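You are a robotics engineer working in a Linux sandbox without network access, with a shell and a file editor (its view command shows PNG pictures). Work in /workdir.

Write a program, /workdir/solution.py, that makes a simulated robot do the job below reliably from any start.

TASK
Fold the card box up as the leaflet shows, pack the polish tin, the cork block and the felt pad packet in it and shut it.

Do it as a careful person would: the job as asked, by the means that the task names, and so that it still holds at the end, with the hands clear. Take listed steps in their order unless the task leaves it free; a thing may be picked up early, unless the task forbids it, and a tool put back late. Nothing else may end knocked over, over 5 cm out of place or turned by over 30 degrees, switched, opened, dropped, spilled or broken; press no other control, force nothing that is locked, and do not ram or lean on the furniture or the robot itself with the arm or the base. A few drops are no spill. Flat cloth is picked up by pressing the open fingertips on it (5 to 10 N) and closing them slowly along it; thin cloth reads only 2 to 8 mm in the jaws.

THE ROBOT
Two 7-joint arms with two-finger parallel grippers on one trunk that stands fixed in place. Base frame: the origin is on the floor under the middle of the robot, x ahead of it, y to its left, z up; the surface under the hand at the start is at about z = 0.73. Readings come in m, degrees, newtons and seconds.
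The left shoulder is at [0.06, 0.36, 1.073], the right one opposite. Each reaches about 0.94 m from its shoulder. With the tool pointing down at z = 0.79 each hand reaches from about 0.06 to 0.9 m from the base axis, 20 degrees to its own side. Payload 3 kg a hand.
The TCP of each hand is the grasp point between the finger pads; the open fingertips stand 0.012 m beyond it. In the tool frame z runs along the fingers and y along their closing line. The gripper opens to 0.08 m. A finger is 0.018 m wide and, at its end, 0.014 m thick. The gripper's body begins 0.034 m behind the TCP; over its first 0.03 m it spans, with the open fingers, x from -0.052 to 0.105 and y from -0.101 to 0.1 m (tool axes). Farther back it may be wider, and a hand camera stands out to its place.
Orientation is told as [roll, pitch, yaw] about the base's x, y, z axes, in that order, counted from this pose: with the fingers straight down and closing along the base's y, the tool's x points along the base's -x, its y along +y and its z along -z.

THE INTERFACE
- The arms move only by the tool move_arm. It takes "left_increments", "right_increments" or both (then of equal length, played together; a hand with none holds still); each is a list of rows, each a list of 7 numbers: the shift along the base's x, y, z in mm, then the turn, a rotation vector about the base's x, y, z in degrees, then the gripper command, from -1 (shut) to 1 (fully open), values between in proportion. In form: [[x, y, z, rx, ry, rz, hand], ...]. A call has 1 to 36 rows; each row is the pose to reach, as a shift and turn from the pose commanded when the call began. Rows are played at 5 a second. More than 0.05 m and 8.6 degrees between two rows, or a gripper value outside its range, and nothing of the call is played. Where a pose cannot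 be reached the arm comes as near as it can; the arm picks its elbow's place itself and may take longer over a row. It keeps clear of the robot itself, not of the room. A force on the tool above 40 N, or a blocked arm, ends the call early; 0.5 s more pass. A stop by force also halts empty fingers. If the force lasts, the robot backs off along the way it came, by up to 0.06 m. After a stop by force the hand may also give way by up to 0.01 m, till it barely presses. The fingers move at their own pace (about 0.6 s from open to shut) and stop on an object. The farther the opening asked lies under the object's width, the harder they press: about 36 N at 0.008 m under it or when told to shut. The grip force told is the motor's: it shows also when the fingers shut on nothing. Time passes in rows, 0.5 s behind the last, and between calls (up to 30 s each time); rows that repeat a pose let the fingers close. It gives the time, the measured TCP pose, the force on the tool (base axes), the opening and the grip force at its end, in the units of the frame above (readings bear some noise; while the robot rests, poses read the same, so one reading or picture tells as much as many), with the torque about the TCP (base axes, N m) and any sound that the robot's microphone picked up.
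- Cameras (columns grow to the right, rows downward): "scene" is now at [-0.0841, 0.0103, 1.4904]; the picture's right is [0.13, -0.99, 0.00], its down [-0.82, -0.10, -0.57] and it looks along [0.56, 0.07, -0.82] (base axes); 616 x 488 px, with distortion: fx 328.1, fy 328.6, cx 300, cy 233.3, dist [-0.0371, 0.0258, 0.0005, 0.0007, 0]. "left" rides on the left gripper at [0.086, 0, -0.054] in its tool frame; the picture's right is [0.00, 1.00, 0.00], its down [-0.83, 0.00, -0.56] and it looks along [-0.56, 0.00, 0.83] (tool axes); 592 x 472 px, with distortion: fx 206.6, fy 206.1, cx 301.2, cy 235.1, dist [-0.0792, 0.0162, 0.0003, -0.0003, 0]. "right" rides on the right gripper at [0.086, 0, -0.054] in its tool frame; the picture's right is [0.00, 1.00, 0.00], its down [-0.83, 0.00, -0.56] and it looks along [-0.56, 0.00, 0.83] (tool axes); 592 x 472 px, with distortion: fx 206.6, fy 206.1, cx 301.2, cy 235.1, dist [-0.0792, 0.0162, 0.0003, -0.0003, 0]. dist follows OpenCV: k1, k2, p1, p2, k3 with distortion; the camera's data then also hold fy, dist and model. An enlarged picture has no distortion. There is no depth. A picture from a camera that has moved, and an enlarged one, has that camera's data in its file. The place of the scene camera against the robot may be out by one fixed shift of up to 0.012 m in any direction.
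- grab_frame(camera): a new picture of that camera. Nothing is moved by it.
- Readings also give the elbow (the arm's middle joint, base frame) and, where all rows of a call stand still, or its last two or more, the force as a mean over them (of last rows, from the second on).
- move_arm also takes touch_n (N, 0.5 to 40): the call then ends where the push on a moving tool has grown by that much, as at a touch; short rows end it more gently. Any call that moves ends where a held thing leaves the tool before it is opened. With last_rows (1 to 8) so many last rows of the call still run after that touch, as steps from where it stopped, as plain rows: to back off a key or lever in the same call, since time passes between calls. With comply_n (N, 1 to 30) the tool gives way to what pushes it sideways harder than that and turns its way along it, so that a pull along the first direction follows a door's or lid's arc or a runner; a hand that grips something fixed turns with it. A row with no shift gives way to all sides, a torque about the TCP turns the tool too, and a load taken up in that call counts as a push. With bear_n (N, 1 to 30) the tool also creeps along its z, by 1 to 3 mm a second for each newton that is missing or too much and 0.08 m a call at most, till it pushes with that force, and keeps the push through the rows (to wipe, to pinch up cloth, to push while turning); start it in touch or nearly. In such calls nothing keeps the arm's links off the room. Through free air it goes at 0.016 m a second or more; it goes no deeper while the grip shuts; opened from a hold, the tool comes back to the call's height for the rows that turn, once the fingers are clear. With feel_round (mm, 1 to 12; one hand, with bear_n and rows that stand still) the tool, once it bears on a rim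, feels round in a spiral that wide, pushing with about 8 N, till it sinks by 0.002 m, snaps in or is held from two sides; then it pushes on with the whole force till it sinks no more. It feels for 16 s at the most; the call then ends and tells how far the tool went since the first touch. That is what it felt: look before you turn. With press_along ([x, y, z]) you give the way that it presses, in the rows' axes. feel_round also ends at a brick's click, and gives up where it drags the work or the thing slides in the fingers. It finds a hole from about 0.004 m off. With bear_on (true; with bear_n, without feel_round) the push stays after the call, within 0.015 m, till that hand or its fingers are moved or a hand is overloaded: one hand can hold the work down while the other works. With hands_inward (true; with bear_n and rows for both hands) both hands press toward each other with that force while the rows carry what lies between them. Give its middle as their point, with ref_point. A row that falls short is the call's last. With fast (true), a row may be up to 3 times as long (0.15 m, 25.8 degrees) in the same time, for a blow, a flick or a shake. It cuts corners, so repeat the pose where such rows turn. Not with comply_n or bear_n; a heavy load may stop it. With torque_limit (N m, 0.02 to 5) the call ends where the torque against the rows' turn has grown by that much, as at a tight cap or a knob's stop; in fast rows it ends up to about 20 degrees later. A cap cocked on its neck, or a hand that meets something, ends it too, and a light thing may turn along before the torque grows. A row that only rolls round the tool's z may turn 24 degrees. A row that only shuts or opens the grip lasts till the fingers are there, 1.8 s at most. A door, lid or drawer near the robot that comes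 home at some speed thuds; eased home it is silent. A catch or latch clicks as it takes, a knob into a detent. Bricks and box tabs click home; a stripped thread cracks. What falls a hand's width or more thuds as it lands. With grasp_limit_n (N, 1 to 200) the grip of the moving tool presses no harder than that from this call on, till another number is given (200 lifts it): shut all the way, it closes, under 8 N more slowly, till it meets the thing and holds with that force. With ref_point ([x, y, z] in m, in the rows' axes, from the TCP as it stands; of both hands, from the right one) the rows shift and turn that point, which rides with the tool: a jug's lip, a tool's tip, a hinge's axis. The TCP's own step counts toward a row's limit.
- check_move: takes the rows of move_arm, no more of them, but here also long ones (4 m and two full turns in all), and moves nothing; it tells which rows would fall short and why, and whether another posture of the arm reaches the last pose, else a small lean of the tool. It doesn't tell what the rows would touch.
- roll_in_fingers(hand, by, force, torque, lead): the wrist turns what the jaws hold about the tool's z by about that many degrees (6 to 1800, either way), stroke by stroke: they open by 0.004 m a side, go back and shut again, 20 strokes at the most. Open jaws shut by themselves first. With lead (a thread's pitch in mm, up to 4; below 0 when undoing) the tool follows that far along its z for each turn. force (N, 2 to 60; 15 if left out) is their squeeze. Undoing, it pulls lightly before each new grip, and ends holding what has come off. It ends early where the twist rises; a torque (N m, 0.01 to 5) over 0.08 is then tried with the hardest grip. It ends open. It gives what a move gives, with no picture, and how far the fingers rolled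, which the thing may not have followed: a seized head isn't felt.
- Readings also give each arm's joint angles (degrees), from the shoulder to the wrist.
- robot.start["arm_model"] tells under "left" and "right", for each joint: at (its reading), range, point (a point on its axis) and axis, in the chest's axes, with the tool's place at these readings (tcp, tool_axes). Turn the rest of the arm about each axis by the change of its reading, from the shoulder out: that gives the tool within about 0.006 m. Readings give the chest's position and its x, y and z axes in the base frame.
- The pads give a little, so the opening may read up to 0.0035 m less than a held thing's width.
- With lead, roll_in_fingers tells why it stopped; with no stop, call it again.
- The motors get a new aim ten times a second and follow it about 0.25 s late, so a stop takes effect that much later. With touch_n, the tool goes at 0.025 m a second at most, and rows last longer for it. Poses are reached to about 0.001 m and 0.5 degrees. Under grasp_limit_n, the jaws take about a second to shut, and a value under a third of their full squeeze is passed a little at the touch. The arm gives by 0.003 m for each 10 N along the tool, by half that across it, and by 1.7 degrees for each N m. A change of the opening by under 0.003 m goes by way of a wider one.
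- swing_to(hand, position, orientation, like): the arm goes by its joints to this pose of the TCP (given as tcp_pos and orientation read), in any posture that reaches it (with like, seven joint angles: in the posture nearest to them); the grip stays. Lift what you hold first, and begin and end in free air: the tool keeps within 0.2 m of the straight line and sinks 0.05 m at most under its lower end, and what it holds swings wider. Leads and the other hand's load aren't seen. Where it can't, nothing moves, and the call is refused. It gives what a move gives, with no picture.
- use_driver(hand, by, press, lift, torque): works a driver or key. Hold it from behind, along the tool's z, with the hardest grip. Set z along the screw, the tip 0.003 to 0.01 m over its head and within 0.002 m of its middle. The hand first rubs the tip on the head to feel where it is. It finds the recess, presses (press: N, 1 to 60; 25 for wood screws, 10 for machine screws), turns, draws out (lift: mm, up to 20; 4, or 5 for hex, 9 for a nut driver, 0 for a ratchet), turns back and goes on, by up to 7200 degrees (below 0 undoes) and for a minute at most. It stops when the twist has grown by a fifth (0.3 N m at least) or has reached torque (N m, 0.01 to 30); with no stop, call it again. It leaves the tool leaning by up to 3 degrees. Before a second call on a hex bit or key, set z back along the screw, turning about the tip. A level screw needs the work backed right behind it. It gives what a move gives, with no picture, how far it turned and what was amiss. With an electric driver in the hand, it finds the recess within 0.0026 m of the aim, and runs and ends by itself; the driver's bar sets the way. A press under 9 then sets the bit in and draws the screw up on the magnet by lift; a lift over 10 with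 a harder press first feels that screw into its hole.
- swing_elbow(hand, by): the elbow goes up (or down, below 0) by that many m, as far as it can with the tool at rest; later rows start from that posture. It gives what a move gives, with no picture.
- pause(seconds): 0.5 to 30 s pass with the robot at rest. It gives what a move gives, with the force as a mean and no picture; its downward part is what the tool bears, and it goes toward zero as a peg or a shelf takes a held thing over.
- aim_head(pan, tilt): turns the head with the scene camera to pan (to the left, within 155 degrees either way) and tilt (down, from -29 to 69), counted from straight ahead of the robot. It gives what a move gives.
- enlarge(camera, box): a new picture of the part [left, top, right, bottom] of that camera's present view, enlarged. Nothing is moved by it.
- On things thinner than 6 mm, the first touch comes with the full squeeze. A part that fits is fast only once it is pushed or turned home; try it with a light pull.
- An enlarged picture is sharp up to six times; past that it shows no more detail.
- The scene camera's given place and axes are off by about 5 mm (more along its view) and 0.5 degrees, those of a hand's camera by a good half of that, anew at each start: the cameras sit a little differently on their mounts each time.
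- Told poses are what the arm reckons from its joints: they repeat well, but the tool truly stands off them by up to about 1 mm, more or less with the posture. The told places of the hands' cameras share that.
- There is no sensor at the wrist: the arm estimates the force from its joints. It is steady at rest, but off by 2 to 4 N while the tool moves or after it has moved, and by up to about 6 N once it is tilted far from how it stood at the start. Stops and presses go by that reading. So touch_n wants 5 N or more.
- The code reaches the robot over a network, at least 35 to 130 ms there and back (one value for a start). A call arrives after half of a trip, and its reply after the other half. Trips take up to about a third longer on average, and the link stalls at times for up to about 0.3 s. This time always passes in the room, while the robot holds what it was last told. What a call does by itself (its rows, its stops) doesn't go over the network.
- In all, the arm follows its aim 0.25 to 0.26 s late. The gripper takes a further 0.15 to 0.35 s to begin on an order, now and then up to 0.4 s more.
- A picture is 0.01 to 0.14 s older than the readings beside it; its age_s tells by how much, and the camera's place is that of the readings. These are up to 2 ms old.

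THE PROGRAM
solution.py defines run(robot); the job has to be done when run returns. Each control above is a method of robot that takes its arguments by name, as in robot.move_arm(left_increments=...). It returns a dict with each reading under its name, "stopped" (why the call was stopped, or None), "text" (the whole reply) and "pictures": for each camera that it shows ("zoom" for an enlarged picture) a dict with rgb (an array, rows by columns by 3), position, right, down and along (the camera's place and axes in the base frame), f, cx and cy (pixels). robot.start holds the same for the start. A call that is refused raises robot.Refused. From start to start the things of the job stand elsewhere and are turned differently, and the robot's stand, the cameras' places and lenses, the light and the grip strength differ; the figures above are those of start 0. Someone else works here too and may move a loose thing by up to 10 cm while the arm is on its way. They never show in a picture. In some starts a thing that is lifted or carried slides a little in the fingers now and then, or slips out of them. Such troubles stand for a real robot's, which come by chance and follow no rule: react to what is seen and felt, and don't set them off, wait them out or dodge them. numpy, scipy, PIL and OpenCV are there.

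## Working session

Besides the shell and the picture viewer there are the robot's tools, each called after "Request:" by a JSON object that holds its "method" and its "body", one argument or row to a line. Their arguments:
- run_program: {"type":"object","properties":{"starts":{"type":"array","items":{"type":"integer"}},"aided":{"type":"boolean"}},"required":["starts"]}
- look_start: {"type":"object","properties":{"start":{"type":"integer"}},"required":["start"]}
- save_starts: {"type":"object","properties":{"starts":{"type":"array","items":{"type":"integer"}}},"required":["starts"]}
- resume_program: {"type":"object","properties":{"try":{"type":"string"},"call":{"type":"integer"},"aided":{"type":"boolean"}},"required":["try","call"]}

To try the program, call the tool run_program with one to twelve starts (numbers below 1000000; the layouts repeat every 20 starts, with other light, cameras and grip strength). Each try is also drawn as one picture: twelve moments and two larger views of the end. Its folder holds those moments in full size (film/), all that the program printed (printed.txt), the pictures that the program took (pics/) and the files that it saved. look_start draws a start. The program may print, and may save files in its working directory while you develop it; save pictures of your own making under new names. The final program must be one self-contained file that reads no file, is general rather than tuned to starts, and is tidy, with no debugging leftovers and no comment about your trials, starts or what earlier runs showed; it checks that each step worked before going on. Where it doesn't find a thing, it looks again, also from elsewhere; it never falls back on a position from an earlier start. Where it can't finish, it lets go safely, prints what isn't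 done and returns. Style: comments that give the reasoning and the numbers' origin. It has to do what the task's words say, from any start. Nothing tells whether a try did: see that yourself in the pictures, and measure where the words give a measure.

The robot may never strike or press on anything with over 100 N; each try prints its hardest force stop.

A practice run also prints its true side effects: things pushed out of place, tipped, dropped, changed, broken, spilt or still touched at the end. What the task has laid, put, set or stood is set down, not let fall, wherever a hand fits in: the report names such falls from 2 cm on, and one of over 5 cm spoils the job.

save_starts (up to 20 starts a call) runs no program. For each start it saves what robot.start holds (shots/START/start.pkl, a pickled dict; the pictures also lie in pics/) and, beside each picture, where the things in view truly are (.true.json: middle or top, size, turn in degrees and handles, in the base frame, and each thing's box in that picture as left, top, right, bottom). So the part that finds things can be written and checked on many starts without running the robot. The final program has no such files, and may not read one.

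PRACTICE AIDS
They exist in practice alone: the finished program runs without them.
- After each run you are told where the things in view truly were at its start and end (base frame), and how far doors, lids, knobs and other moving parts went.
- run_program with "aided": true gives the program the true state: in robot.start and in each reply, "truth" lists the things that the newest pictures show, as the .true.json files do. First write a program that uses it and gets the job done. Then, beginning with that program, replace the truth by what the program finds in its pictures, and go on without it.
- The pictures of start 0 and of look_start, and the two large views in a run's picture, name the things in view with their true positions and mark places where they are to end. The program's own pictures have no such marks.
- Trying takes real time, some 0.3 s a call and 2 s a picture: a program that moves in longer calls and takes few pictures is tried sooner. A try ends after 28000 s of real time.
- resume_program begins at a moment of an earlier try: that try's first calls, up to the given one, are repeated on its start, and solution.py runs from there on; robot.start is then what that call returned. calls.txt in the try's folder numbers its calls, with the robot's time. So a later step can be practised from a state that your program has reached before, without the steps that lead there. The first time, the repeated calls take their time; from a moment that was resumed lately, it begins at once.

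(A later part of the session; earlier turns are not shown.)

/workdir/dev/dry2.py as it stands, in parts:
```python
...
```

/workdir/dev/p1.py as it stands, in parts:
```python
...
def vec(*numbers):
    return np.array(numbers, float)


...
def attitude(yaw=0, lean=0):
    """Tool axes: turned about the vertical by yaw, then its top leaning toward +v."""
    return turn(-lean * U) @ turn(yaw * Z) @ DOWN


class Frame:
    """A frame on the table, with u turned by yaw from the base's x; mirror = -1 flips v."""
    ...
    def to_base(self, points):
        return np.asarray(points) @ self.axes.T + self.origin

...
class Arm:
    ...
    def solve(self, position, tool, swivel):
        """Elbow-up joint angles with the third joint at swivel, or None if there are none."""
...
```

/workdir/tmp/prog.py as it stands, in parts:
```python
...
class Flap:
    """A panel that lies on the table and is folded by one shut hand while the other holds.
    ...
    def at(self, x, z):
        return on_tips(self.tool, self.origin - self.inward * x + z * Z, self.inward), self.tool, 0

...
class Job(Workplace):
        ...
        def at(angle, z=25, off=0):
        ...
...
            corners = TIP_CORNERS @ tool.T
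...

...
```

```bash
                                     (80, 223), (90, 223), (97, 222), (103, 221))]
        hand.go(*arc, step=20)
        hand.go(*arc[-2:0:-1])
        hand.shift(60 * V, vec(0, 60, 80))
        let_go(self.front)

    def back_wall(self):
        self.step('Raising the back wall', self.raise_back,
                  lambda: self.inspect({'back wall': 25, 'lid': 0}, 280)['back wall'] > 14)

    # ------------------------------------------------------------------------ 8: wings and flap

    def press_lid(self):
        """Lay the lid flat, which rocks the tray back. Returns the poses by which to let it rise."""
        hand, wall, lid = self.front, self.box.angles['back wall'], self.box.angles['lid']

        def pose(rocked):
            slope = wall + lid - rocked
            tool = attitude(90, -12 - max(0, slope - 20) / 2)
            corners = TIP_CORNERS @ tool.T
            touching = corners[np.argsort(corners @ vec(0, -sin(slope), cos(slope)))[:2]].mean(0)
            v, z = on_lid(max(0, wall - rocked), min(lid, slope), 50, -CARD / 2)
            return vec(0, v, z) - touching, tool, 0

        self.back.swing((vec(0, 360, HIGH), attitude(-90, 20)), -20)
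        hand.swing((vec(0, 60, 190), pose(-15)[1]), 25)
        hand.go(pose(-15))
        hand.tare()
        hand.go(*[pose(rocked) for rocked in np.linspace(0, wall + lid, 8)], step=12)
        hand.shift(-9 * Z, step=3)
        hand.bear(25 * Z)
        self.set_box(Box(self.box.frame.moved(0, 8 * self.box.frame.mirror, 0),
                         self.box.angles | {'base': wall + lid, 'back wall': 0, 'lid': 0}))
        return [pose(rocked) for rocked in np.linspace(wall + lid, -10, 8)]

    def look_at_lid(self, expected):
        self.back.rise(110)
        self.back.swing((vec(0, 300, 160), attitude(-90)), -20)
        return self.look([self.back], expected)

    def wing(self, end):
        name, sign = f'{end} wing', ENDS[end]
        flap = Flap(self.back, attitude(-90, 28), vec(sign * WING_U, 278, 0), -sign * U, 40)
        self.front.bear(vec(-sign * 4, 0, 25))
        self.back.swing((flap.at(50, 110)[0] + 30 * V, flap.tool), -20)
        if self.box.angles[name] < 15:
            flap.lift()
        flap.push_over(30, 172)
        self.back.shift(vec(0, 30, 20))

    def lid_flap(self):
        hand, flap = self.back, Flap(self.back, attitude(-90), vec(25, FLAP_V, 0), -V, 39.5)

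        def face(angle, lean):
            return finger_side(lean, flap.origin[1] + 30 * cos(angle), CARD / 2 + 30 * sin(angle), u=25)

        self.front.bear(vec(0, -3, 25))
        hand.swing(flap.at(50, 110), -20)
        if self.box.angles['flap'] < 15:
            flap.lift(8)
        hand.go(flap.at(48, 20), flap.at(48, 3))
        hand.go(flap.at(42, 3), *[flap.edge(angle, 3, 9) for angle in (18, 30, 40)],
                face(45, 5), face(60, 12), face(75, 20), *[face(angle, 25) for angle in range(90, 151, 15)], step=10)
        self.bot.wait(SET_TIME)
        hand.go(*[face(angle, 25) for angle in (130, 110, 90, 70)])
        hand.shift(vec(0, 40, 60))

    def lid_rims(self):
        # A wing that stands under 90 degrees comes down on the side's top, not inside it.
        least = {'far wing': 91, 'near wing': 91, 'flap': 75}
        usual = {'far wing': 98, 'near wing': 98, 'flap': 86}

        def act(tried):
            start = self.box.frame
            way_up = self.press_lid()
            self.look_at_lid({'base': self.box.angles['base']})
            for name in least:
                for _ in range(2):
                    if self.box.angles[name] < least[name]:
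                        self.lid_flap() if name == 'flap' else self.wing(name.split()[0])
                        self.look_at_lid({name: usual[name]})
            self.back.shift(vec(0, 90, 40))
            self.front.frame = start
            self.front.go(*way_up, (vec(0, 0, 190), way_up[-1][1]), step=15)

        def check():
            self.set_box(self.box.changed({'base': 0}))
            angles = self.inspect({'back wall': 22, 'lid': 0}, 280)
            return all(angles[name] >= least[name] - 3 for name in least)

        self.step('Folding the wings and the flap', act, check)

    # ------------------------------------------------------------------------ packing

    def is_packed(self, thing):
        """On the floor of the box, where the wings and the flap come down past it."""
        u, v, _ = self.box.frame.from_base(thing.points()).T
        return abs(u).max() < 77 and v.min() > -76 and v.max() < 88

    def free_spot(self, thing):
        """Its own spot, unless something that has slipped lies there."""
        others = [self.box.frame.from_base(other.points())[:, :2] for other in self.things
                  if other is not thing and self.in_tray(other)]
        half = thing.size[:2] / 2

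        def merit(spot):
            # The fingers stand 18 off the thing at its height, and 30 at the rim's.
            room = min(75 - abs(spot[0]) - half[0], spot[1] - half[1] + 55, 68 - spot[1] - half[1])
            for points in others:
                for size in (half, vec(9, half[1] + 16)):
                    room = min(room, (abs(points - spot) - size).max(1).min())
            return min(room, 4) - 0.02 * np.linalg.norm(spot - thing.spot)

        return max((thing.spot + (u, v) for u in range(-90, 91, 3) for v in range(-75, 76, 3)), key=merit)

    def pack(self, thing):
        def routes(hand):
            frame, (u, v) = self.box.frame, self.free_spot(thing)
            start = frame.from_base(thing.frame.origin)
            # From the lid's end, round the open lid on the far side, where there is table below.
            ways = [[(u, v)], [(160, start[1]), (160, v), (u, v)]]
            return [[Frame(*frame.to_base(vec(*stop, 0))[:2], frame.yaw) for stop in way] for way in ways]

        self.move_thing(thing, lambda: self.is_packed(thing), routes, CARD)

    # ------------------------------------------------------------------------ 9: shut

    def shut(self, tried):
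        hand, holder = self.back, self.front
        rest = min(25, self.box.angles['back wall'] + self.box.angles['lid'])

        def creases(slope):
            wall = min(90, rest + 0.83 * (slope - rest))    # the back wall takes most of the bend
            return wall, slope - wall

        def under(slope):
            return finger_side(36, *on_lid(*creases(slope), 173, CARD / 2), up=26)

        def push(slope):
            tool, normal = attitude(-90, 36), vec(0, -sin(slope), cos(slope))
            point = vec(0, *on_lid(*creases(slope), np.interp(slope, [120, 150], [152, 140]), CARD / 2))
            return point - tool @ (TIP * Z) - normal * 9 * abs(tool[:, 0] @ normal), tool, 0

        def tuck(v, z):
            tool = attitude(90, -38)
            return vec(0, v, z) - tool @ vec(-9, 0, TIP), tool, 0

        self.hold_rim(38)
        position, tool, _ = under(min(13, rest - 9))
        hand.swing((position + vec(0, 45, 90), tool), -20)
        hand.go((position + 25 * V, tool, 0), (position, tool))
        hand.tare()
        hand.go(*map(under, (20, 30, 40, 50)), *map(push, range(60, 121, 10)), step=20)
        hand.go(*map(push, (126, 132, 138, 145, 153)), step=10)
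        # The wings are in and steady the box. The flap would land on the rim, so it is tucked in.
        holder.go(tuck(-74, 68), tuck(-105, 80), tuck(-105, 88), step=10)
        hand.go(push(157), push(160), step=8)
        holder.go(tuck(-88, 88), tuck(-73, 88), step=5)
        self.bot.move({hand: [push(163), push(166), push(169)],
                       holder: [tuck(-74, 80), tuck(-75, 72), tuck(-76, 66)]}, step=5)
        holder.go(tuck(-85, 68), tuck(-150, 100), step=10)
        for slope in (173, 176, 178, 180, 182, 184):
            hand.go(push(slope), step=5)
            if hand.force[2] > 13:
                break
        self.bot.wait(SET_TIME + 1)
        hand.shift(20 * Z, step=3)
        hand.shift(vec(0, 100, 100))

    def is_shut(self):
        self.bot.wait(3)
        angles = self.inspect({'back wall': 88, 'lid': 92}, 130)
        return angles['back wall'] > 80 and angles['back wall'] + angles['lid'] > 174

    # ------------------------------------------------------------------------ the whole job

    def stages(self):
        return [('finding everything', self.survey),
                ('making room', self.make_room),
                *[(f'the {end} side', lambda end=end: self.side(end)) for end in ENDS],
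                ('the front ears', lambda: self.ears('front')),
                ('the front wall', self.front_wall),
                ('the back ears', lambda: self.ears('back')),
                ('the back wall', self.back_wall),
                ('the wings and the flap', self.lid_rims),
                *[(f'packing the {thing.name}', lambda thing=thing: self.pack(thing)) for thing in self.things],
                ('looking at the packed box', lambda: self.inspect({}, 280)),
                ('shutting the lid', lambda: self.step('Shutting the lid', self.shut, self.is_shut))]


def run(robot):
    job = Job(robot)
    stages = job.stages()
    for number, (_, stage) in enumerate(stages):
        try:
            stage()
        except (GiveUp, Trouble) as reason:
            job.retreat()
            print(f'Stopped: {reason}. Not done: {", ".join(name for name, _ in stages[number:])}.')
            return
    print('The box is folded, packed and shut.')
E
cat > dev/dry2.py <<'E'
# kinematic dry run of the whole program: min-norm IK, fake forces, fake vision
import sys,inspect; sys.path.insert(0,'/workdir/dev')
from vt import *
from scipy.spatial.transform import Rotation as Rot
ST=pickle.load(open('/workdir/shots/18/start.pkl','rb'))
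ARM={h:S.Arm(h,ST) for h in('left','right')}
def ikstep(a,q,p,R,n=4):
    q=q.copy()
    for i in range(n):
        t,Q,P,A=a.forward(q); e=np.r_[(p-t)/1000,np.radians(S.rotation_between(Q,R))]
        J=np.vstack([np.cross(A,t-P).T/1000,A.T]); dq=J.T@np.linalg.solve(J@J.T+1e-5*np.eye(6),e)
        q=np.clip(q+np.degrees(dq)*min(1,.3/max(1e-9,abs(dq).max())),a.range[:,0],a.range[:,1])
        if abs(dq).max()<1e-3: break
    return q,np.linalg.norm(a.forward(q)[0]-p)
def balls(a,q):
    t,R,_,_=a.forward(q); z=R[:,2]
    return np.vstack([a.balls(q),np.c_[np.linspace(t-z*72-R[:,1]*72,t-z*72+R[:,1]*72,6),[37]*6],[[*(t+R@[88,0,-66]),24],[*(t+R@[55,0,-88]),18],[*(t+R@[-38,0,-65]),20]]])
class Robot:
    class Refused(Exception): pass
    def __init__(s):
        s.q={h:ARM[h].rest.copy() for h in ARM}; s.t=0; s.log=[]; s.pose={h:ARM[h].forward(s.q[h])[:2] for h in ARM}; s.w={h:80 for h in ARM}; s.held=0; s.n=0; s.start=dict(ST); s.start.update(s.reply()); s.job=None
    def reply(s):
        r={'clock':s.t,'stopped':None,'text':''}; s.n+=1
        for h in ARM:
            p,R=s.pose[h]; r[h+'_tcp_pos']=list(p/1000); r[h+'_orientation']=list(Rot.from_matrix(R@S.DOWN).as_euler('xyz',degrees=True)); r[h+'_joint angles']=list(s.q[h]); r[h+'_ft_force']=[0,0,0]; r[h+'_grip_width']=max(s.w[h],s.held)/1000
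        return r
    def note(s,err,swing=0):
        B={h:balls(ARM[h],s.q[h]) for h in ARM}; a,b=B['left'],B['right']
        d=np.linalg.norm(a[:,None,:3]-b[None,:,:3],axis=2)-a[:,None,3]-b[None,:,3]; d[-9:,-9:]=999
        both=np.vstack([a,b]); lf=99; bx=99
        if s.job and s.job.leaflet is not None:
            if not hasattr(s,'tree'): s.tree=S.cKDTree(s.job.leaflet)
            lf=min((s.tree.query(x[:-9,:3])[0]-x[:-9,3]).min() for x in(a,b))
            for h in ARM:
                t,R=ARM[h].forward(s.q[h])[:2]; P=S.hand_points(t,R,s.w[h])[::4]; lf=min(lf,s.tree.query(P,distance_upper_bound=60)[0].min())
                if swing==h:
                    if s.bt[0] is not s.job.box: s.bt=(s.job.box,S.cKDTree(s.job.box.points()))
                    bx=min(bx,s.bt[1].query(P,distance_upper_bound=99)[0].min())
        if swing:
            P=[S.hand_points(*ARM[h].forward(s.q[h])[:2],s.w[h])[::2] for h in ARM]; d[-1,-1]=S.cKDTree(P[0]).query(P[1],distance_upper_bound=99)[0].min()
        s.log.append((s.tag,d.min(),-(a[:,1]+a[:,3]).max(),min(ARM[h].slack(s.q[h]) for h in ARM),-err,lf,bx))
    bt=(None,)
    def settag(s):
        f=[x.function for x in inspect.stack(0) if x.filename.endswith('prog.py') and x.function not in('call','play','move','go','shift','run','<lambda>','act','step','rise','swing','hold','lift','push_over','let_go','check','move_thing','<listcomp>','<genexpr>','feel_level','grip','is_locked','front_wall','back_wall','ear','make_room','lid_rims')]
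        s.tag=s.stage+':'+'/'.join(f[::-1][:3])
    def move_arm(s,**k):
        s.settag(); W={h:k[h+'_increments'] for h in ARM if h+'_increments' in k}; P0=dict(s.pose); n=len(next(iter(W.values())))
        for i in range(n):
            e=0
            for h in W:
                r=W[h][i]; s.pose[h]=(P0[h][0]+r[:3],S.turn(r[3:6])@P0[h][1]); s.q[h],e1=ikstep(ARM[h],s.q[h],*s.pose[h]); e=max(e,e1); s.w[h]=(r[6]+1)*40
            if i%3==0 or i==n-1: s.note(e)
        s.t+=n/5+.6; return s.reply()
    def swing_to(s,hand,position,orientation,like):
        s.settag(); s.tag+='*'; q0=s.q[hand]; q1=np.array(like); s.pose[hand]=(np.array(position)*1000,Rot.from_euler('xyz',orientation,degrees=True).as_matrix()@S.DOWN)
        for t in np.linspace(0,1,7)[1:]: s.q[hand]=q0+(q1-q0)*t; s.note(0,hand)
        s.t+=2; return s.reply()
    def pause(s,seconds): s.t+=seconds; return s.reply()
    def table(s):
        out={}
        for t,*x in s.log: out.setdefault(t,[]).append(x)
        return {t:np.min(x,0) for t,x in out.items()}
def force(h):
    fr=inspect.stack(0)[1]; L=fr.frame.f_locals
    if fr.function=='lift': return -10*L['self'].inward
    return np.array(L['load']) if np.ndim(L.get('load')) else S.vec(0,0,25 if fr.function=='push_over' else 0)
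def dry(i,verbose=False,first=0,place=None):
    R=Replay('032_start%d'%i); vs=R.views(); r=Robot(); job=S.Job(r); r.job=job
    box=S.find_blank(vs); S.learn_colours(vs,box); job.leaflet=S.find_leaflet(vs); job.wall=S.find_wall(vs)
    [t.find(vs,[job.leaflet]) for t in job.things]
    share,seen=S.table_map(vs,lambda v:v.table()|v.card()); job.bare=(cv2.erode(np.uint8((share>.7)&seen),np.ones((15,15)))>0)&(S.MAP[...,0]>=min([t.frame.x for t in job.things]+[box.frame.x-60]))
    job.set_box(box); keep=(S.View,S.Thing.find,S.find_blank,S.Box.fitted,S.Hand.force)
    def find(t,*a,**k): r.held=t.size[1] if inspect.stack(0)[1].function=='take' else 0; return True
    def fitted(b,*a,**k): b.support=999; return b
    def look(hands,expected=None): job.set_box(job.box.changed(expected or {})); return job.box.angles
    S.View=lambda h:None; S.Thing.find=find; S.find_blank=lambda v:job.box; S.Box.fitted=fitted; job.look=look; S.Hand.force=property(force)
    r.stage='s'; next(job.overviews()); before=[t.frame for t in job.things]
    try:
        for k,(name,stage) in enumerate(job.stages()):
            r.stage='%d'%k
            if k==0: continue
            if k==1 and place: job.set_box(S.Box(S.Frame(*place))); job.leaflet=job.leaflet+[2000,0,0]; del r.tree; continue
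            if place and 'packing' in name: continue
            stage()
            if k==1: print(i,'goal',job.box.frame.origin[:2],'wall',job.wall,*['%s %d,%d>%d,%d'%(t.name[:4],b.x,b.y,t.frame.x,t.frame.y) for t,b in zip(job.things,before) if b is not t.frame])
    except (S.GiveUp,S.Trouble) as e: print('  FAILED',name,e)
    S.View,S.Thing.find,S.find_blank,S.Box.fitted,S.Hand.force=keep
    print('  t %.0f calls %d ymax %.0f'%(r.t,r.n,-min(l[2] for l in r.log)))
    for t,x in r.table().items():
        if verbose or x[0]<16 or -x[1]>(570 if place else job.wall-15) or x[2]<4 or x[3]<-2 or x[4]<8 or x[5]<15: print('   ',t,'gap %.0f ymax %.0f slack %.0f err %.0f leaf %.0f box %.0f'%(x[0],-x[1],x[2],-x[3],x[4],x[5]))
if __name__=='__main__':
    for a in eval(sys.argv[1]):
        if isinstance(a,tuple): print(a); dry(0,len(sys.argv)>2,place=a)
        else: dry(a,len(sys.argv)>2)
E
time python3 dev/dry2.py "[(530,-110,0,1),(530,110,0,-1),(410,-110,0,1),(410,110,0,-1)]"
```

```text
(530, -110, 0, 1)
  t 436 calls 211 ymax 518
    13:shut gap -0 ymax 475 slack 37 err 0 leaf 2088 box 99
(530, 110, 0, -1)
  t 436 calls 211 ymax 584
    3:side gap 15 ymax 475 slack 10 err 0 leaf 2071 box 99
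    5:raise_front gap 51 ymax 584 slack 29 err 0 leaf 2042 box 99
    13:shut gap -0 ymax 493 slack 37 err 0 leaf 2083 box 99
(410, -110, 0, 1)
Folding the near side: the right hand cannot reach [ 254. -212.  875.]
Folding the wings and the flap: the left hand cannot reach [264. 204. 855.]
Folding the wings and the flap: the left hand cannot reach [264. 212. 855.]
Folding the wings and the flap: the left hand cannot reach [264. 220. 855.]
  FAILED the wings and the flap Folding the wings and the flap did not work
  t 328 calls 162 ymax 530
    4:ears gap 27 ymax 466 slack 0 err 2 leaf 2077 box 99
    4:ears/inspect/lookout* gap 63 ymax 470 slack 2 err -0 leaf 2207 box 99
(410, 110, 0, -1)
Folding the near side: the left hand cannot reach [254. 212. 875.]
Folding the wings and the flap: the right hand cannot reach [ 264. -204.  855.]
Folding the wings and the flap: the right hand cannot reach [ 264. -212.  855.]
Folding the wings and the flap: the right hand cannot reach [ 264. -220.  855.]
  FAILED the wings and the flap Folding the wings and the flap did not work
  t 328 calls 162 ymax 651
    4:ears gap 7 ymax 480 slack 0 err 2 leaf 2085 box 99
    4:ears/inspect/lookout* gap 63 ymax 482 slack 2 err -0 leaf 2206 box 99
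    5:raise_front gap 45 ymax 651 slack 6 err 0 leaf 2162 box 99
    5:inspect/lookout* gap 54 ymax 605 slack 7 err -0 leaf 2167 box 57
    5:roll_front gap 14 ymax 494 slack 12 err 0 leaf 2162 box 99
real	0m15.772s
user	0m15.488s
sys	0m0.267s
```

```bash
cd /workdir
cat > tmp/t5.py <<'E'
import sys; sys.path.insert(0,'dev')
from dry2 import *
def slack(h,f,pose,sw):
    a=ARM[h]; keep=a.range.copy(); a.range=a.range+[-30,30]
    q=a.solve(f.to_base(pose[0]),f.axes@pose[1]@f.flip,sw); a.range=keep
    return -99 if q is None else a.slack(q)
for cx in (400,410,425,440):
  for cy in (-170,-140,-110,-80):
    f=S.Frame(cx,cy); o='%d %d '%(cx,cy)
    for lean in (22,):
        fl=S.Flap(None,S.attitude(90,-lean),S.vec(-86.5,-16,0),S.U,48.5); f2=S.Flap(None,fl.tool,S.vec(-86.5,-62,0),S.U,48.5)
        o+='side '+' '.join('%3d'%slack('right',f,p,0) for p in (fl.at(56,50),fl.at(56,0),f2.at(56,22),f2.at(25,90)))
    for lean,v in ((28,278),(22,270)):
        fl=S.Flap(None,S.attitude(-90,lean),S.vec(-82,v,0),S.U,40)
        o+=' | wing '+' '.join('%3d'%slack('left',f,p,-20) for p in (fl.at(48,50),fl.at(48,20),fl.at(48,0),fl.at(25,90)))
    print(o)
E
python3 tmp/t5.py
```

```text
400 -170 side   4  11   4  -3 | wing  12  15  16  10 | wing  15  18  19  11
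400 -140 side   8  14   7   0 | wing   9  11  13   7 | wing  11  14  16   8
400 -110 side  12  17  10   2 | wing   6   8  10   3 | wing   8  11  13   4
400 -80 side  15  21  13   6 | wing   3   6   8   0 | wing   5   8  10   1
410 -170 side   5  12   5  -2 | wing  13  15  17  11 | wing  15  18  20  12
410 -140 side   9  15   8   0 | wing  10  12  14   8 | wing  12  15  17   9
410 -110 side  12  18  10   3 | wing   6   9  11   4 | wing   9  12  14   5
410 -80 side  16  22  14   7 | wing   4   7   9   1 | wing   6   9  11   2
425 -170 side   7  13   7   0 | wing  14  17  19  12 | wing  16  19  21  13
425 -140 side  10  16   9   2 | wing  11  14  16   9 | wing  13  16  18  10
425 -110 side  13  19  12   5 | wing   8  11  13   6 | wing  10  13  15   7
425 -80 side  17  23  15   8 | wing   5   8  11   3 | wing   7  11  13   4
440 -170 side   8  15   8   1 | wing  16  18  20  14 | wing  17  21  22  15
440 -140 side  11  17  10   4 | wing  12  15  17  11 | wing  14  17  19  11
440 -110 side  14  20  13   7 | wing  10  13  14   8 | wing  11  15  17   8
440 -80 side  18  24  16  10 | wing   7  10  12   5 | wing   9  12  14   5
```

```bash
cd /workdir; wc -l dev/p?.py; cat dev/mk.sh; cat dev/shim.py
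```

```text
  363 dev/p1.py
  312 dev/p2.py
  144 dev/p3.py
  368 dev/p4.py
  480 dev/p5.py
 1667 total
#!/bin/bash
# mk.sh [extra files]: parts + extras -> solution.py
cd /workdir; cat dev/p[0-9].py "$@" > solution.py; python3 -m py_compile solution.py


# ---- dev shim (not in the final program)
import pickle
np.set_printoptions(precision=1,suppress=True,linewidth=200)
SHORT={'right side':'Rs','left side':'Ls','right front ear':'Rfe','left front ear':'Lfe','right back ear':'Rbe','left back ear':'Lbe','front wall':'fw','wall top':'wt','inner wall':'iw','back wall':'bw','lid':'lid','right lid wing':'Rw','left lid wing':'Lw','lid flap':'fl'}
class Spy:
    def __init__(s,r): s._r=r; s.start=r.start; s.Refused=r.Refused; s.n=0; s.last=r.start; s.seen={}; s.log=open('log.txt','w'); s.k=0
    def __getattr__(s,name):
        def f(**k):
            out=getattr(s._r,name)(**k); s.n+=1
            if name=='grab_frame':
                p=dict(out['pictures'][k['camera']]); p['rgb']=cv2.imencode('.png',p['rgb'])[1]
                pickle.dump(dict(cam=k['camera'],pic=p,truth=out.get('truth'),reply={a:b for a,b in s.last.items() if a!='pictures'},model=s.start.get('arm_model')),open('v%03d.pkl'%s.n,'wb'))
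            else: s.last=out
            import inspect
            who='/'.join(x.function for x in inspect.stack(0)[1:8] if x.function not in('call','play','move','go','shift','run','main','<listcomp>','<module>','__init__','<lambda>') and x.filename==__file__)
            new={}
            for t in out.get('truth') or []:
                n=t['name']
                if n=='card box': new['box']='%d,%d,y%d,t%d'%(round(1000*t['centre'][0]),round(1000*t['centre'][1]),t['yaw'],t['tilt'])
                elif n[9:] in SHORT: new[SHORT[n[9:]]]='%d'%round(t['now'])
                elif n in('polish tin','cork block','felt pad packet'): new[n[:4]]='%d,%d,%d,y%d,t%d'%(*[round(1000*x) for x in t['centre']],t['yaw'],t['tilt'])
            ch=' '.join('%s=%s'%(a,b) for a,b in new.items() if s.seen.get(a,'0')!=b); s.seen.update(new)
            o='%d %.0fs %s %s'%(s.n,s.last['clock'],name[:4],who)
            if name!='grab_frame':
                for h in('left','right'):
                    if h+'_increments' in k or k.get('hand')==h or name=='pause': o+=' %s(%.0f,%.0f,%.1f)'%(h[0].upper(),*(np.array(out[h+'_tcp_pos'])*1000-[0,0,730]))
                o+=' F %d,%d,%d|%d,%d,%d'%(*np.round(out['left_ft_force']),*np.round(out['right_ft_force']))
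                o+=' '+' '.join(l for l in out['text'].split('\n') if 'heard' in l or 'out of reach' in l)+(' STOP '+out['stopped'][:150] if out['stopped'] else '')
            s.log.write(o+' '+ch+'\n'); s.log.flush(); return out
        return f
```

```bash
cd /workdir; cat dev/p1.py
```

```text
"""Fold a flat card blank into a box, pack three things in it and shut it.

Lengths are in mm, angles in degrees and forces in N. Folding is written in the box's own
frame: the origin is on the table under the middle of the base, v points to the lid, u
across it away from the robot, z up. If the lid lies to the right, that frame is a mirror
image and the hands swap their parts.

Every step looks with the hand cameras, acts, looks again and is repeated if it did not take.
"""
import cv2
import numpy as np
from scipy.spatial import cKDTree
from scipy.spatial.transform import Rotation


class Trouble(Exception):
    """A move or a step went wrong; the step may be tried again."""


class GiveUp(Exception):
    """The job cannot be finished."""


# ---------------------------------------------------------------------------- geometry

TABLE_Z = 730.0                  # as given; each hand feels its own exact figure later
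U, V, Z = np.eye(3)
DOWN = np.diag([-1.0, 1, -1])    # the tool's axes at roll = pitch = yaw = 0


def sin(angle):
    return np.sin(np.radians(angle))


def cos(angle):
    return np.cos(np.radians(angle))


def vec(*numbers):
    return np.array(numbers, float)


def turn(rotation_vector):
    return cv2.Rodrigues(np.radians(np.asarray(rotation_vector, float)))[0]


def rotation_between(first, second):
    return Rotation.from_matrix(second @ first.T).as_rotvec(degrees=True)


def attitude(yaw=0, lean=0):
    """Tool axes: turned about the vertical by yaw, then its top leaning toward +v."""
    return turn(-lean * U) @ turn(yaw * Z) @ DOWN


class Frame:
    """A frame on the table, with u turned by yaw from the base's x; mirror = -1 flips v."""

    def __init__(self, x=0, y=0, yaw=0, mirror=1):
        self.x, self.y, self.yaw, self.mirror = x, y, yaw, mirror
        self.origin = vec(x, y, TABLE_Z)
        self.flip = np.diag([1.0, mirror, 1])
        self.axes = turn(yaw * Z) @ self.flip

    def to_base(self, points):
        return np.asarray(points) @ self.axes.T + self.origin

    def from_base(self, points):
        return (np.asarray(points) - self.origin) @ self.axes

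    def moved(self, dx, dy, dyaw):
        return Frame(self.x + dx, self.y + dy, self.yaw + dyaw, self.mirror)


ROOM = Frame()


# ---------------------------------------------------------------------------- the robot

TIP = 12.3         # how far the fingertips stand beyond the TCP
TIP_CORNERS = np.array([[x, y, TIP] for x in (-9, 9) for y in (-14, 14)])    # fingers shut
STIFFNESS = vec(3.3, 3.3, 2.6)    # N/mm of a fingertip on card: the arm's give and the card's
OPEN = 80


def skin(xs, ys, zs, spacing=7):
    """Points on the faces of a block."""
    grid = np.stack(np.meshgrid(*[np.linspace(a, b, int((b - a) / spacing) + 2)
                                  for a, b in (xs, ys, zs)], indexing='ij'), -1)
    outside = np.ones(grid.shape[:3], bool)
    outside[1:-1, 1:-1, 1:-1] = False
    return grid[outside]


def hand_shape():
    """One finger and the rest of the hand as points in tool axes (given sizes and pictures)."""
    root = skin((-10.5, 10.5), (0, 26), (-36, -6))
    root[:, 1] *= np.interp(root[:, 2], [-24, -6], [1, 14 / 26])
    palm = skin((-31, 31), (-102, 102), (-112, -36), 9)
    palm[:, 0] *= np.interp(palm[:, 2], [-112, -60, -36], [1, 0.9, 0.7])
    camera = skin((-16, 16), (-16, 16), (-16, 16)) @ turn(34 * V) + [88, 0, -68]
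    wrist = [[47 * cos(a), 47 * sin(a), z] for a in range(0, 360, 15) for z in range(-300, -110, 15)]
    return (np.vstack([skin((-9, 9), (0, 14), (-6, TIP)), root]),
            np.vstack([palm, camera, wrist, skin((30, 80), (-6, 6), (-105, -75)),
                       skin((-52, -30), (-16, 16), (-86, -44))]))


FINGER, HAND_BODY = hand_shape()


def on_tips(tool, point, toward=None):
    """The TCP position that puts the shut fingers' lowest edge at point.

    Of that edge, the middle counts, or the foremost part in the direction toward.
    """
    corners = TIP_CORNERS @ tool.T
    lowest = corners[corners[:, 2] < corners[:, 2].min() + 1.5]
    spot = vec(*lowest.mean(0)[:2], corners[:, 2].min())
    if toward is not None:
        spot += toward * ((lowest @ toward).max() - spot @ toward)
    return point - spot


def hand_points(position, axes, opening):
    finger = FINGER + opening / 2 * V
    return np.vstack([finger, finger * [1, -1, 1], HAND_BODY]) @ axes.T + position


class Arm:
    """Kinematics and rough shape of one arm, in the base frame."""

    def __init__(self, name, start):
        model = start['arm_model'][name]
        chest, axes = 1000 * np.array(start['chest position']), np.array(start['chest axes'])
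        self.side = 1 if name == 'left' else -1
        self.rest, self.range = np.array(model['at']), np.array(model['range'])
        self.points = 1000 * np.array(model['point']) @ axes + chest
        self.axes = np.array(model['axis']) @ axes
        self.tcp = 1000 * np.array(model['tcp']) @ axes + chest
        self.tool = (np.array(model['tool_axes']) @ axes).T

    def forward(self, joints):
        """The tool's position and axes, and a point and the direction of each joint's axis."""
        rotation, shift, points, axes = np.eye(3), np.zeros(3), [], []
        for point, axis, change in zip(self.points, self.axes, joints - self.rest):
            points.append(rotation @ point + shift)
            axes.append(rotation @ axis)
            step = turn(axes[-1] * change)
            rotation, shift = step @ rotation, step @ (shift - points[-1]) + points[-1]
        return rotation @ self.tcp + shift, rotation @ self.tool, np.array(points), np.array(axes)

    def solve(self, position, tool, swivel):
        """Elbow-up joint angles with the third joint at swivel, or None if there are none."""
        way = position - self.points[0]
        heading = -self.side * np.degrees(np.arctan2(way[1], way[0]))
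        yaw = self.side * np.degrees(np.arctan2(-tool[0, 1], tool[1, 1]))
        joints = vec(heading - swivel, 30, swivel, 110, 0, 40, yaw + heading)
        free = [0, 1, 3, 4, 5, 6]
        for _ in range(40):
            tcp, now, points, axes = self.forward(joints)
            error = np.r_[(position - tcp) / 1000, np.radians(rotation_between(now, tool))]
            if abs(error).max() < 5e-4:
                middle = self.range[6].mean()
                joints[6] = (joints[6] - middle + 180) % 360 + middle - 180
                return joints if self.slack(joints) > 0 else None
            jacobian = np.vstack([np.cross(axes, tcp - points).T / 1000, axes.T])[:, free]
            step = np.linalg.solve(jacobian.T @ jacobian + 1e-4 * np.eye(6), jacobian.T @ error)
            joints[free] += np.degrees(step) * min(1, 0.3 / abs(step).max())
        return None

    def slack(self, joints):
        return min((joints - self.range[:, 0]).min(), (self.range[:, 1] - joints).min())

    def balls(self, joints):
        """Rows of x, y, z, radius that cover the arm from the shoulder to the wrist."""
        _, tool, p, a = self.forward(joints)
        upper = a[2] * np.sign(a[2] @ (p[2] - p[1]))
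        fore = a[4] * np.sign(a[4] @ (p[4] - p[3]))
        links = [(p[1] - 60 * a[1], p[1] + 60 * a[1], 60),
                 (p[2] - 220 * upper, p[2] - 70 * upper, 60),
                 (p[3] - 60 * a[3], p[3] + 60 * a[3], 62),
                 (p[4] - 310 * fore, p[4] - 210 * fore, 60),
                 (p[4] - 200 * fore + 70 * a[5], p[4] - 50 * fore + 85 * a[5], 38),
                 (p[4] - 10 * a[5], p[4] + 80 * a[5], 52),
                 (p[6] - 45 * tool[:, 2], p[6] + 70 * tool[:, 2], 46)]
        return np.vstack([np.c_[np.linspace(one, other, 5), np.full(5, radius)]
                          for one, other, radius in links])


class Hand:
    """One hand. Poses are (position, tool axes[, opening]) in the frame it works in."""

    def __init__(self, bot, name):
        self.bot, self.name = bot, name
        self.arm = Arm(name, bot.robot.start)
        self.frame = ROOM
        self.table_error = 0.0         # the height at which this hand feels the table
        self.mount = np.zeros(6)       # shift and turn of its camera from the told place
        self.card_colour = None        # the card as its camera shows it
        self.zero = np.zeros(3)        # the force reading in free air
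        self.opening = min(OPEN, self.width)
        self.sync()

    def reading(self, name):
        return np.array(self.bot.reply[f'{self.name}_{name}'], float)

    @property
    def width(self):
        return 1000 * float(self.reading('grip_width'))

    @property
    def joints(self):
        return self.reading('joint angles')

    @property
    def force(self):
        return (self.reading('ft_force') - self.zero) @ self.frame.axes

    @property
    def position(self):
        return self.frame.from_base(self.measured()[0]) - self.table_error * Z

    @property
    def aim(self):
        """The commanded pose."""
        position, tool = self.target
        return (self.frame.from_base(position) - self.table_error * Z,
                self.frame.axes.T @ tool @ self.frame.flip)

    def measured(self):
        tool = Rotation.from_euler('xyz', self.reading('orientation'), degrees=True).as_matrix()
        return 1000 * self.reading('tcp_pos'), tool @ DOWN

    def in_base(self, pose):
        return (self.frame.to_base(pose[0]) + self.table_error * Z,
                self.frame.axes @ pose[1] @ self.frame.flip)

    def points(self):
        return hand_points(*self.measured(), self.width)

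    def sync(self):
        self.target = self.measured()

    def tare(self):
        """In free air: count forces, and further moves, from what is read now."""
        self.zero = self.reading('ft_force')
        self.sync()

    def go(self, *poses, **options):
        return self.bot.move({self: poses}, **options)

    def shift(self, *shifts, **options):
        position, tool = self.aim
        return self.go(*[(position + shift, tool) for shift in shifts], **options)

    def grip(self, opening, **options):
        """Five rows: the fingers take up to 0.75 s to begin and 0.6 s to travel."""
        return self.go(*[(*self.aim, opening)] * 5, **options)

    def rise(self, height):
        position, tool = self.aim
        if position[2] < height - 1:
            self.go((vec(*position[:2], height), tool))

    def swing(self, pose, swivel=0):
        """Go through free air by the joints, so that the posture is known at the end.

        Rows let the elbow drift until the forearms meet or a joint runs out.
        """
        position, tool = self.in_base(pose)
        joints = self.arm.solve(position, tool, swivel)
        if joints is None:
            raise Trouble(f'the {self.name} hand cannot reach {position.round()}')
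        orientation = Rotation.from_matrix(tool @ DOWN).as_euler('xyz', degrees=True)
        self.bot.call('swing_to', hand=self.name, position=(position / 1000).tolist(),
                      orientation=orientation.tolist(), like=joints.tolist())
        self.sync()
        if np.linalg.norm(self.target[0] - position) > 8:
            raise Trouble(f'the {self.name} arm stopped on its way: {self.bot.reply["stopped"]}')

    def feel_level(self, level, depth):
        """Touch down on a surface that should be at level, and note this hand's error of height."""
        self.tare()
        if not self.shift(-depth * Z, step=2, touch_n=6):
            sole = (TIP_CORNERS @ self.aim[1].T)[:, 2].min()
            self.table_error += self.position[2] + sole - level + 0.06 * self.force[2]

    def bear(self, load):
        """Correct the aim until the force on the tool is load."""
        for _ in range(3):
            missing = load - self.force
            if abs(missing).max() < 2.5:
                break
            self.shift(np.clip(-missing / STIFFNESS, -6, 6), step=3)


class Bot:
    """The robot: turns paths into rows and keeps the newest readings."""

    def __init__(self, robot):
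        self.robot, self.reply = robot, robot.start
        self.left, self.right = Hand(self, 'left'), Hand(self, 'right')
        self.hands = (self.left, self.right)

    def other(self, hand):
        return self.right if hand is self.left else self.left

    def call(self, control, **arguments):
        try:
            self.reply = getattr(self.robot, control)(**arguments)
        except self.robot.Refused as refusal:
            raise Trouble(f'{control} was refused: {refusal}') from None
        return self.reply

    def wait(self, seconds):
        self.call('pause', seconds=seconds)

    def move(self, paths, step=30, **options):
        """Take the hands through their poses together, by at most step mm and 7 degrees a row.

        Returns False if a touch that was asked for ended the move.
        """
        rows = {hand: [(*hand.target, hand.opening)] for hand in paths}
        for poses in zip(*paths.values()):
            legs = []
            for hand, pose in zip(paths, poses):
                start, tool, opening = rows[hand][-1]
                end, end_tool = hand.in_base(pose)
                legs.append((start, end - start, tool, rotation_between(tool, end_tool),
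                             pose[2] if len(pose) > 2 else opening))
            count = max(max(np.linalg.norm(leg[1]) / step, np.linalg.norm(leg[3]) / 7) for leg in legs)
            count = max(1, int(np.ceil(count - 1e-6)))
            for hand, (start, shift, tool, rotation, opening) in zip(paths, legs):
                rows[hand] += [(start + part * shift, turn(part * rotation) @ tool, opening)
                               for part in np.arange(1, count + 1) / count]
        self.keep_hands_apart(rows)
        for first in range(1, len(rows[next(iter(rows))]), 36):
            if not self.play({hand: rows[hand][first:first + 36] for hand in rows}, options):
                return False
        return True

    def play(self, rows, options):
        increments = {f'{hand.name}_increments': [
            [*(position - hand.target[0]).tolist(), *rotation_between(hand.target[1], tool).tolist(),
             float(opening / 40 - 1)] for position, tool, opening in rows[hand]] for hand in rows}
        reply = self.call('move_arm', **increments, **options)
        short = 'out of reach' in reply['text']
        for hand in rows:
            hand.target, hand.opening = rows[hand][-1][:2], rows[hand][-1][2]
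            if reply['stopped'] or short:
                hand.sync()
        if short or (reply['stopped'] and 'touch_n' not in options):
            raise Trouble(reply['stopped'] or 'a pose was out of reach')
        return not reply['stopped']

    def keep_hands_apart(self, rows):
        """The robot keeps its arms apart by itself, but not the hands."""
        count = len(rows[next(iter(rows))])
        for row in range(count - 1, 0, -2):
            one, other = [hand_points(*rows[hand][row]) if hand in rows else hand.points()
                          for hand in self.hands]
            if cKDTree(one).query(other, distance_upper_bound=5)[0].min() < 3:
                raise Trouble('the hands would meet')
```

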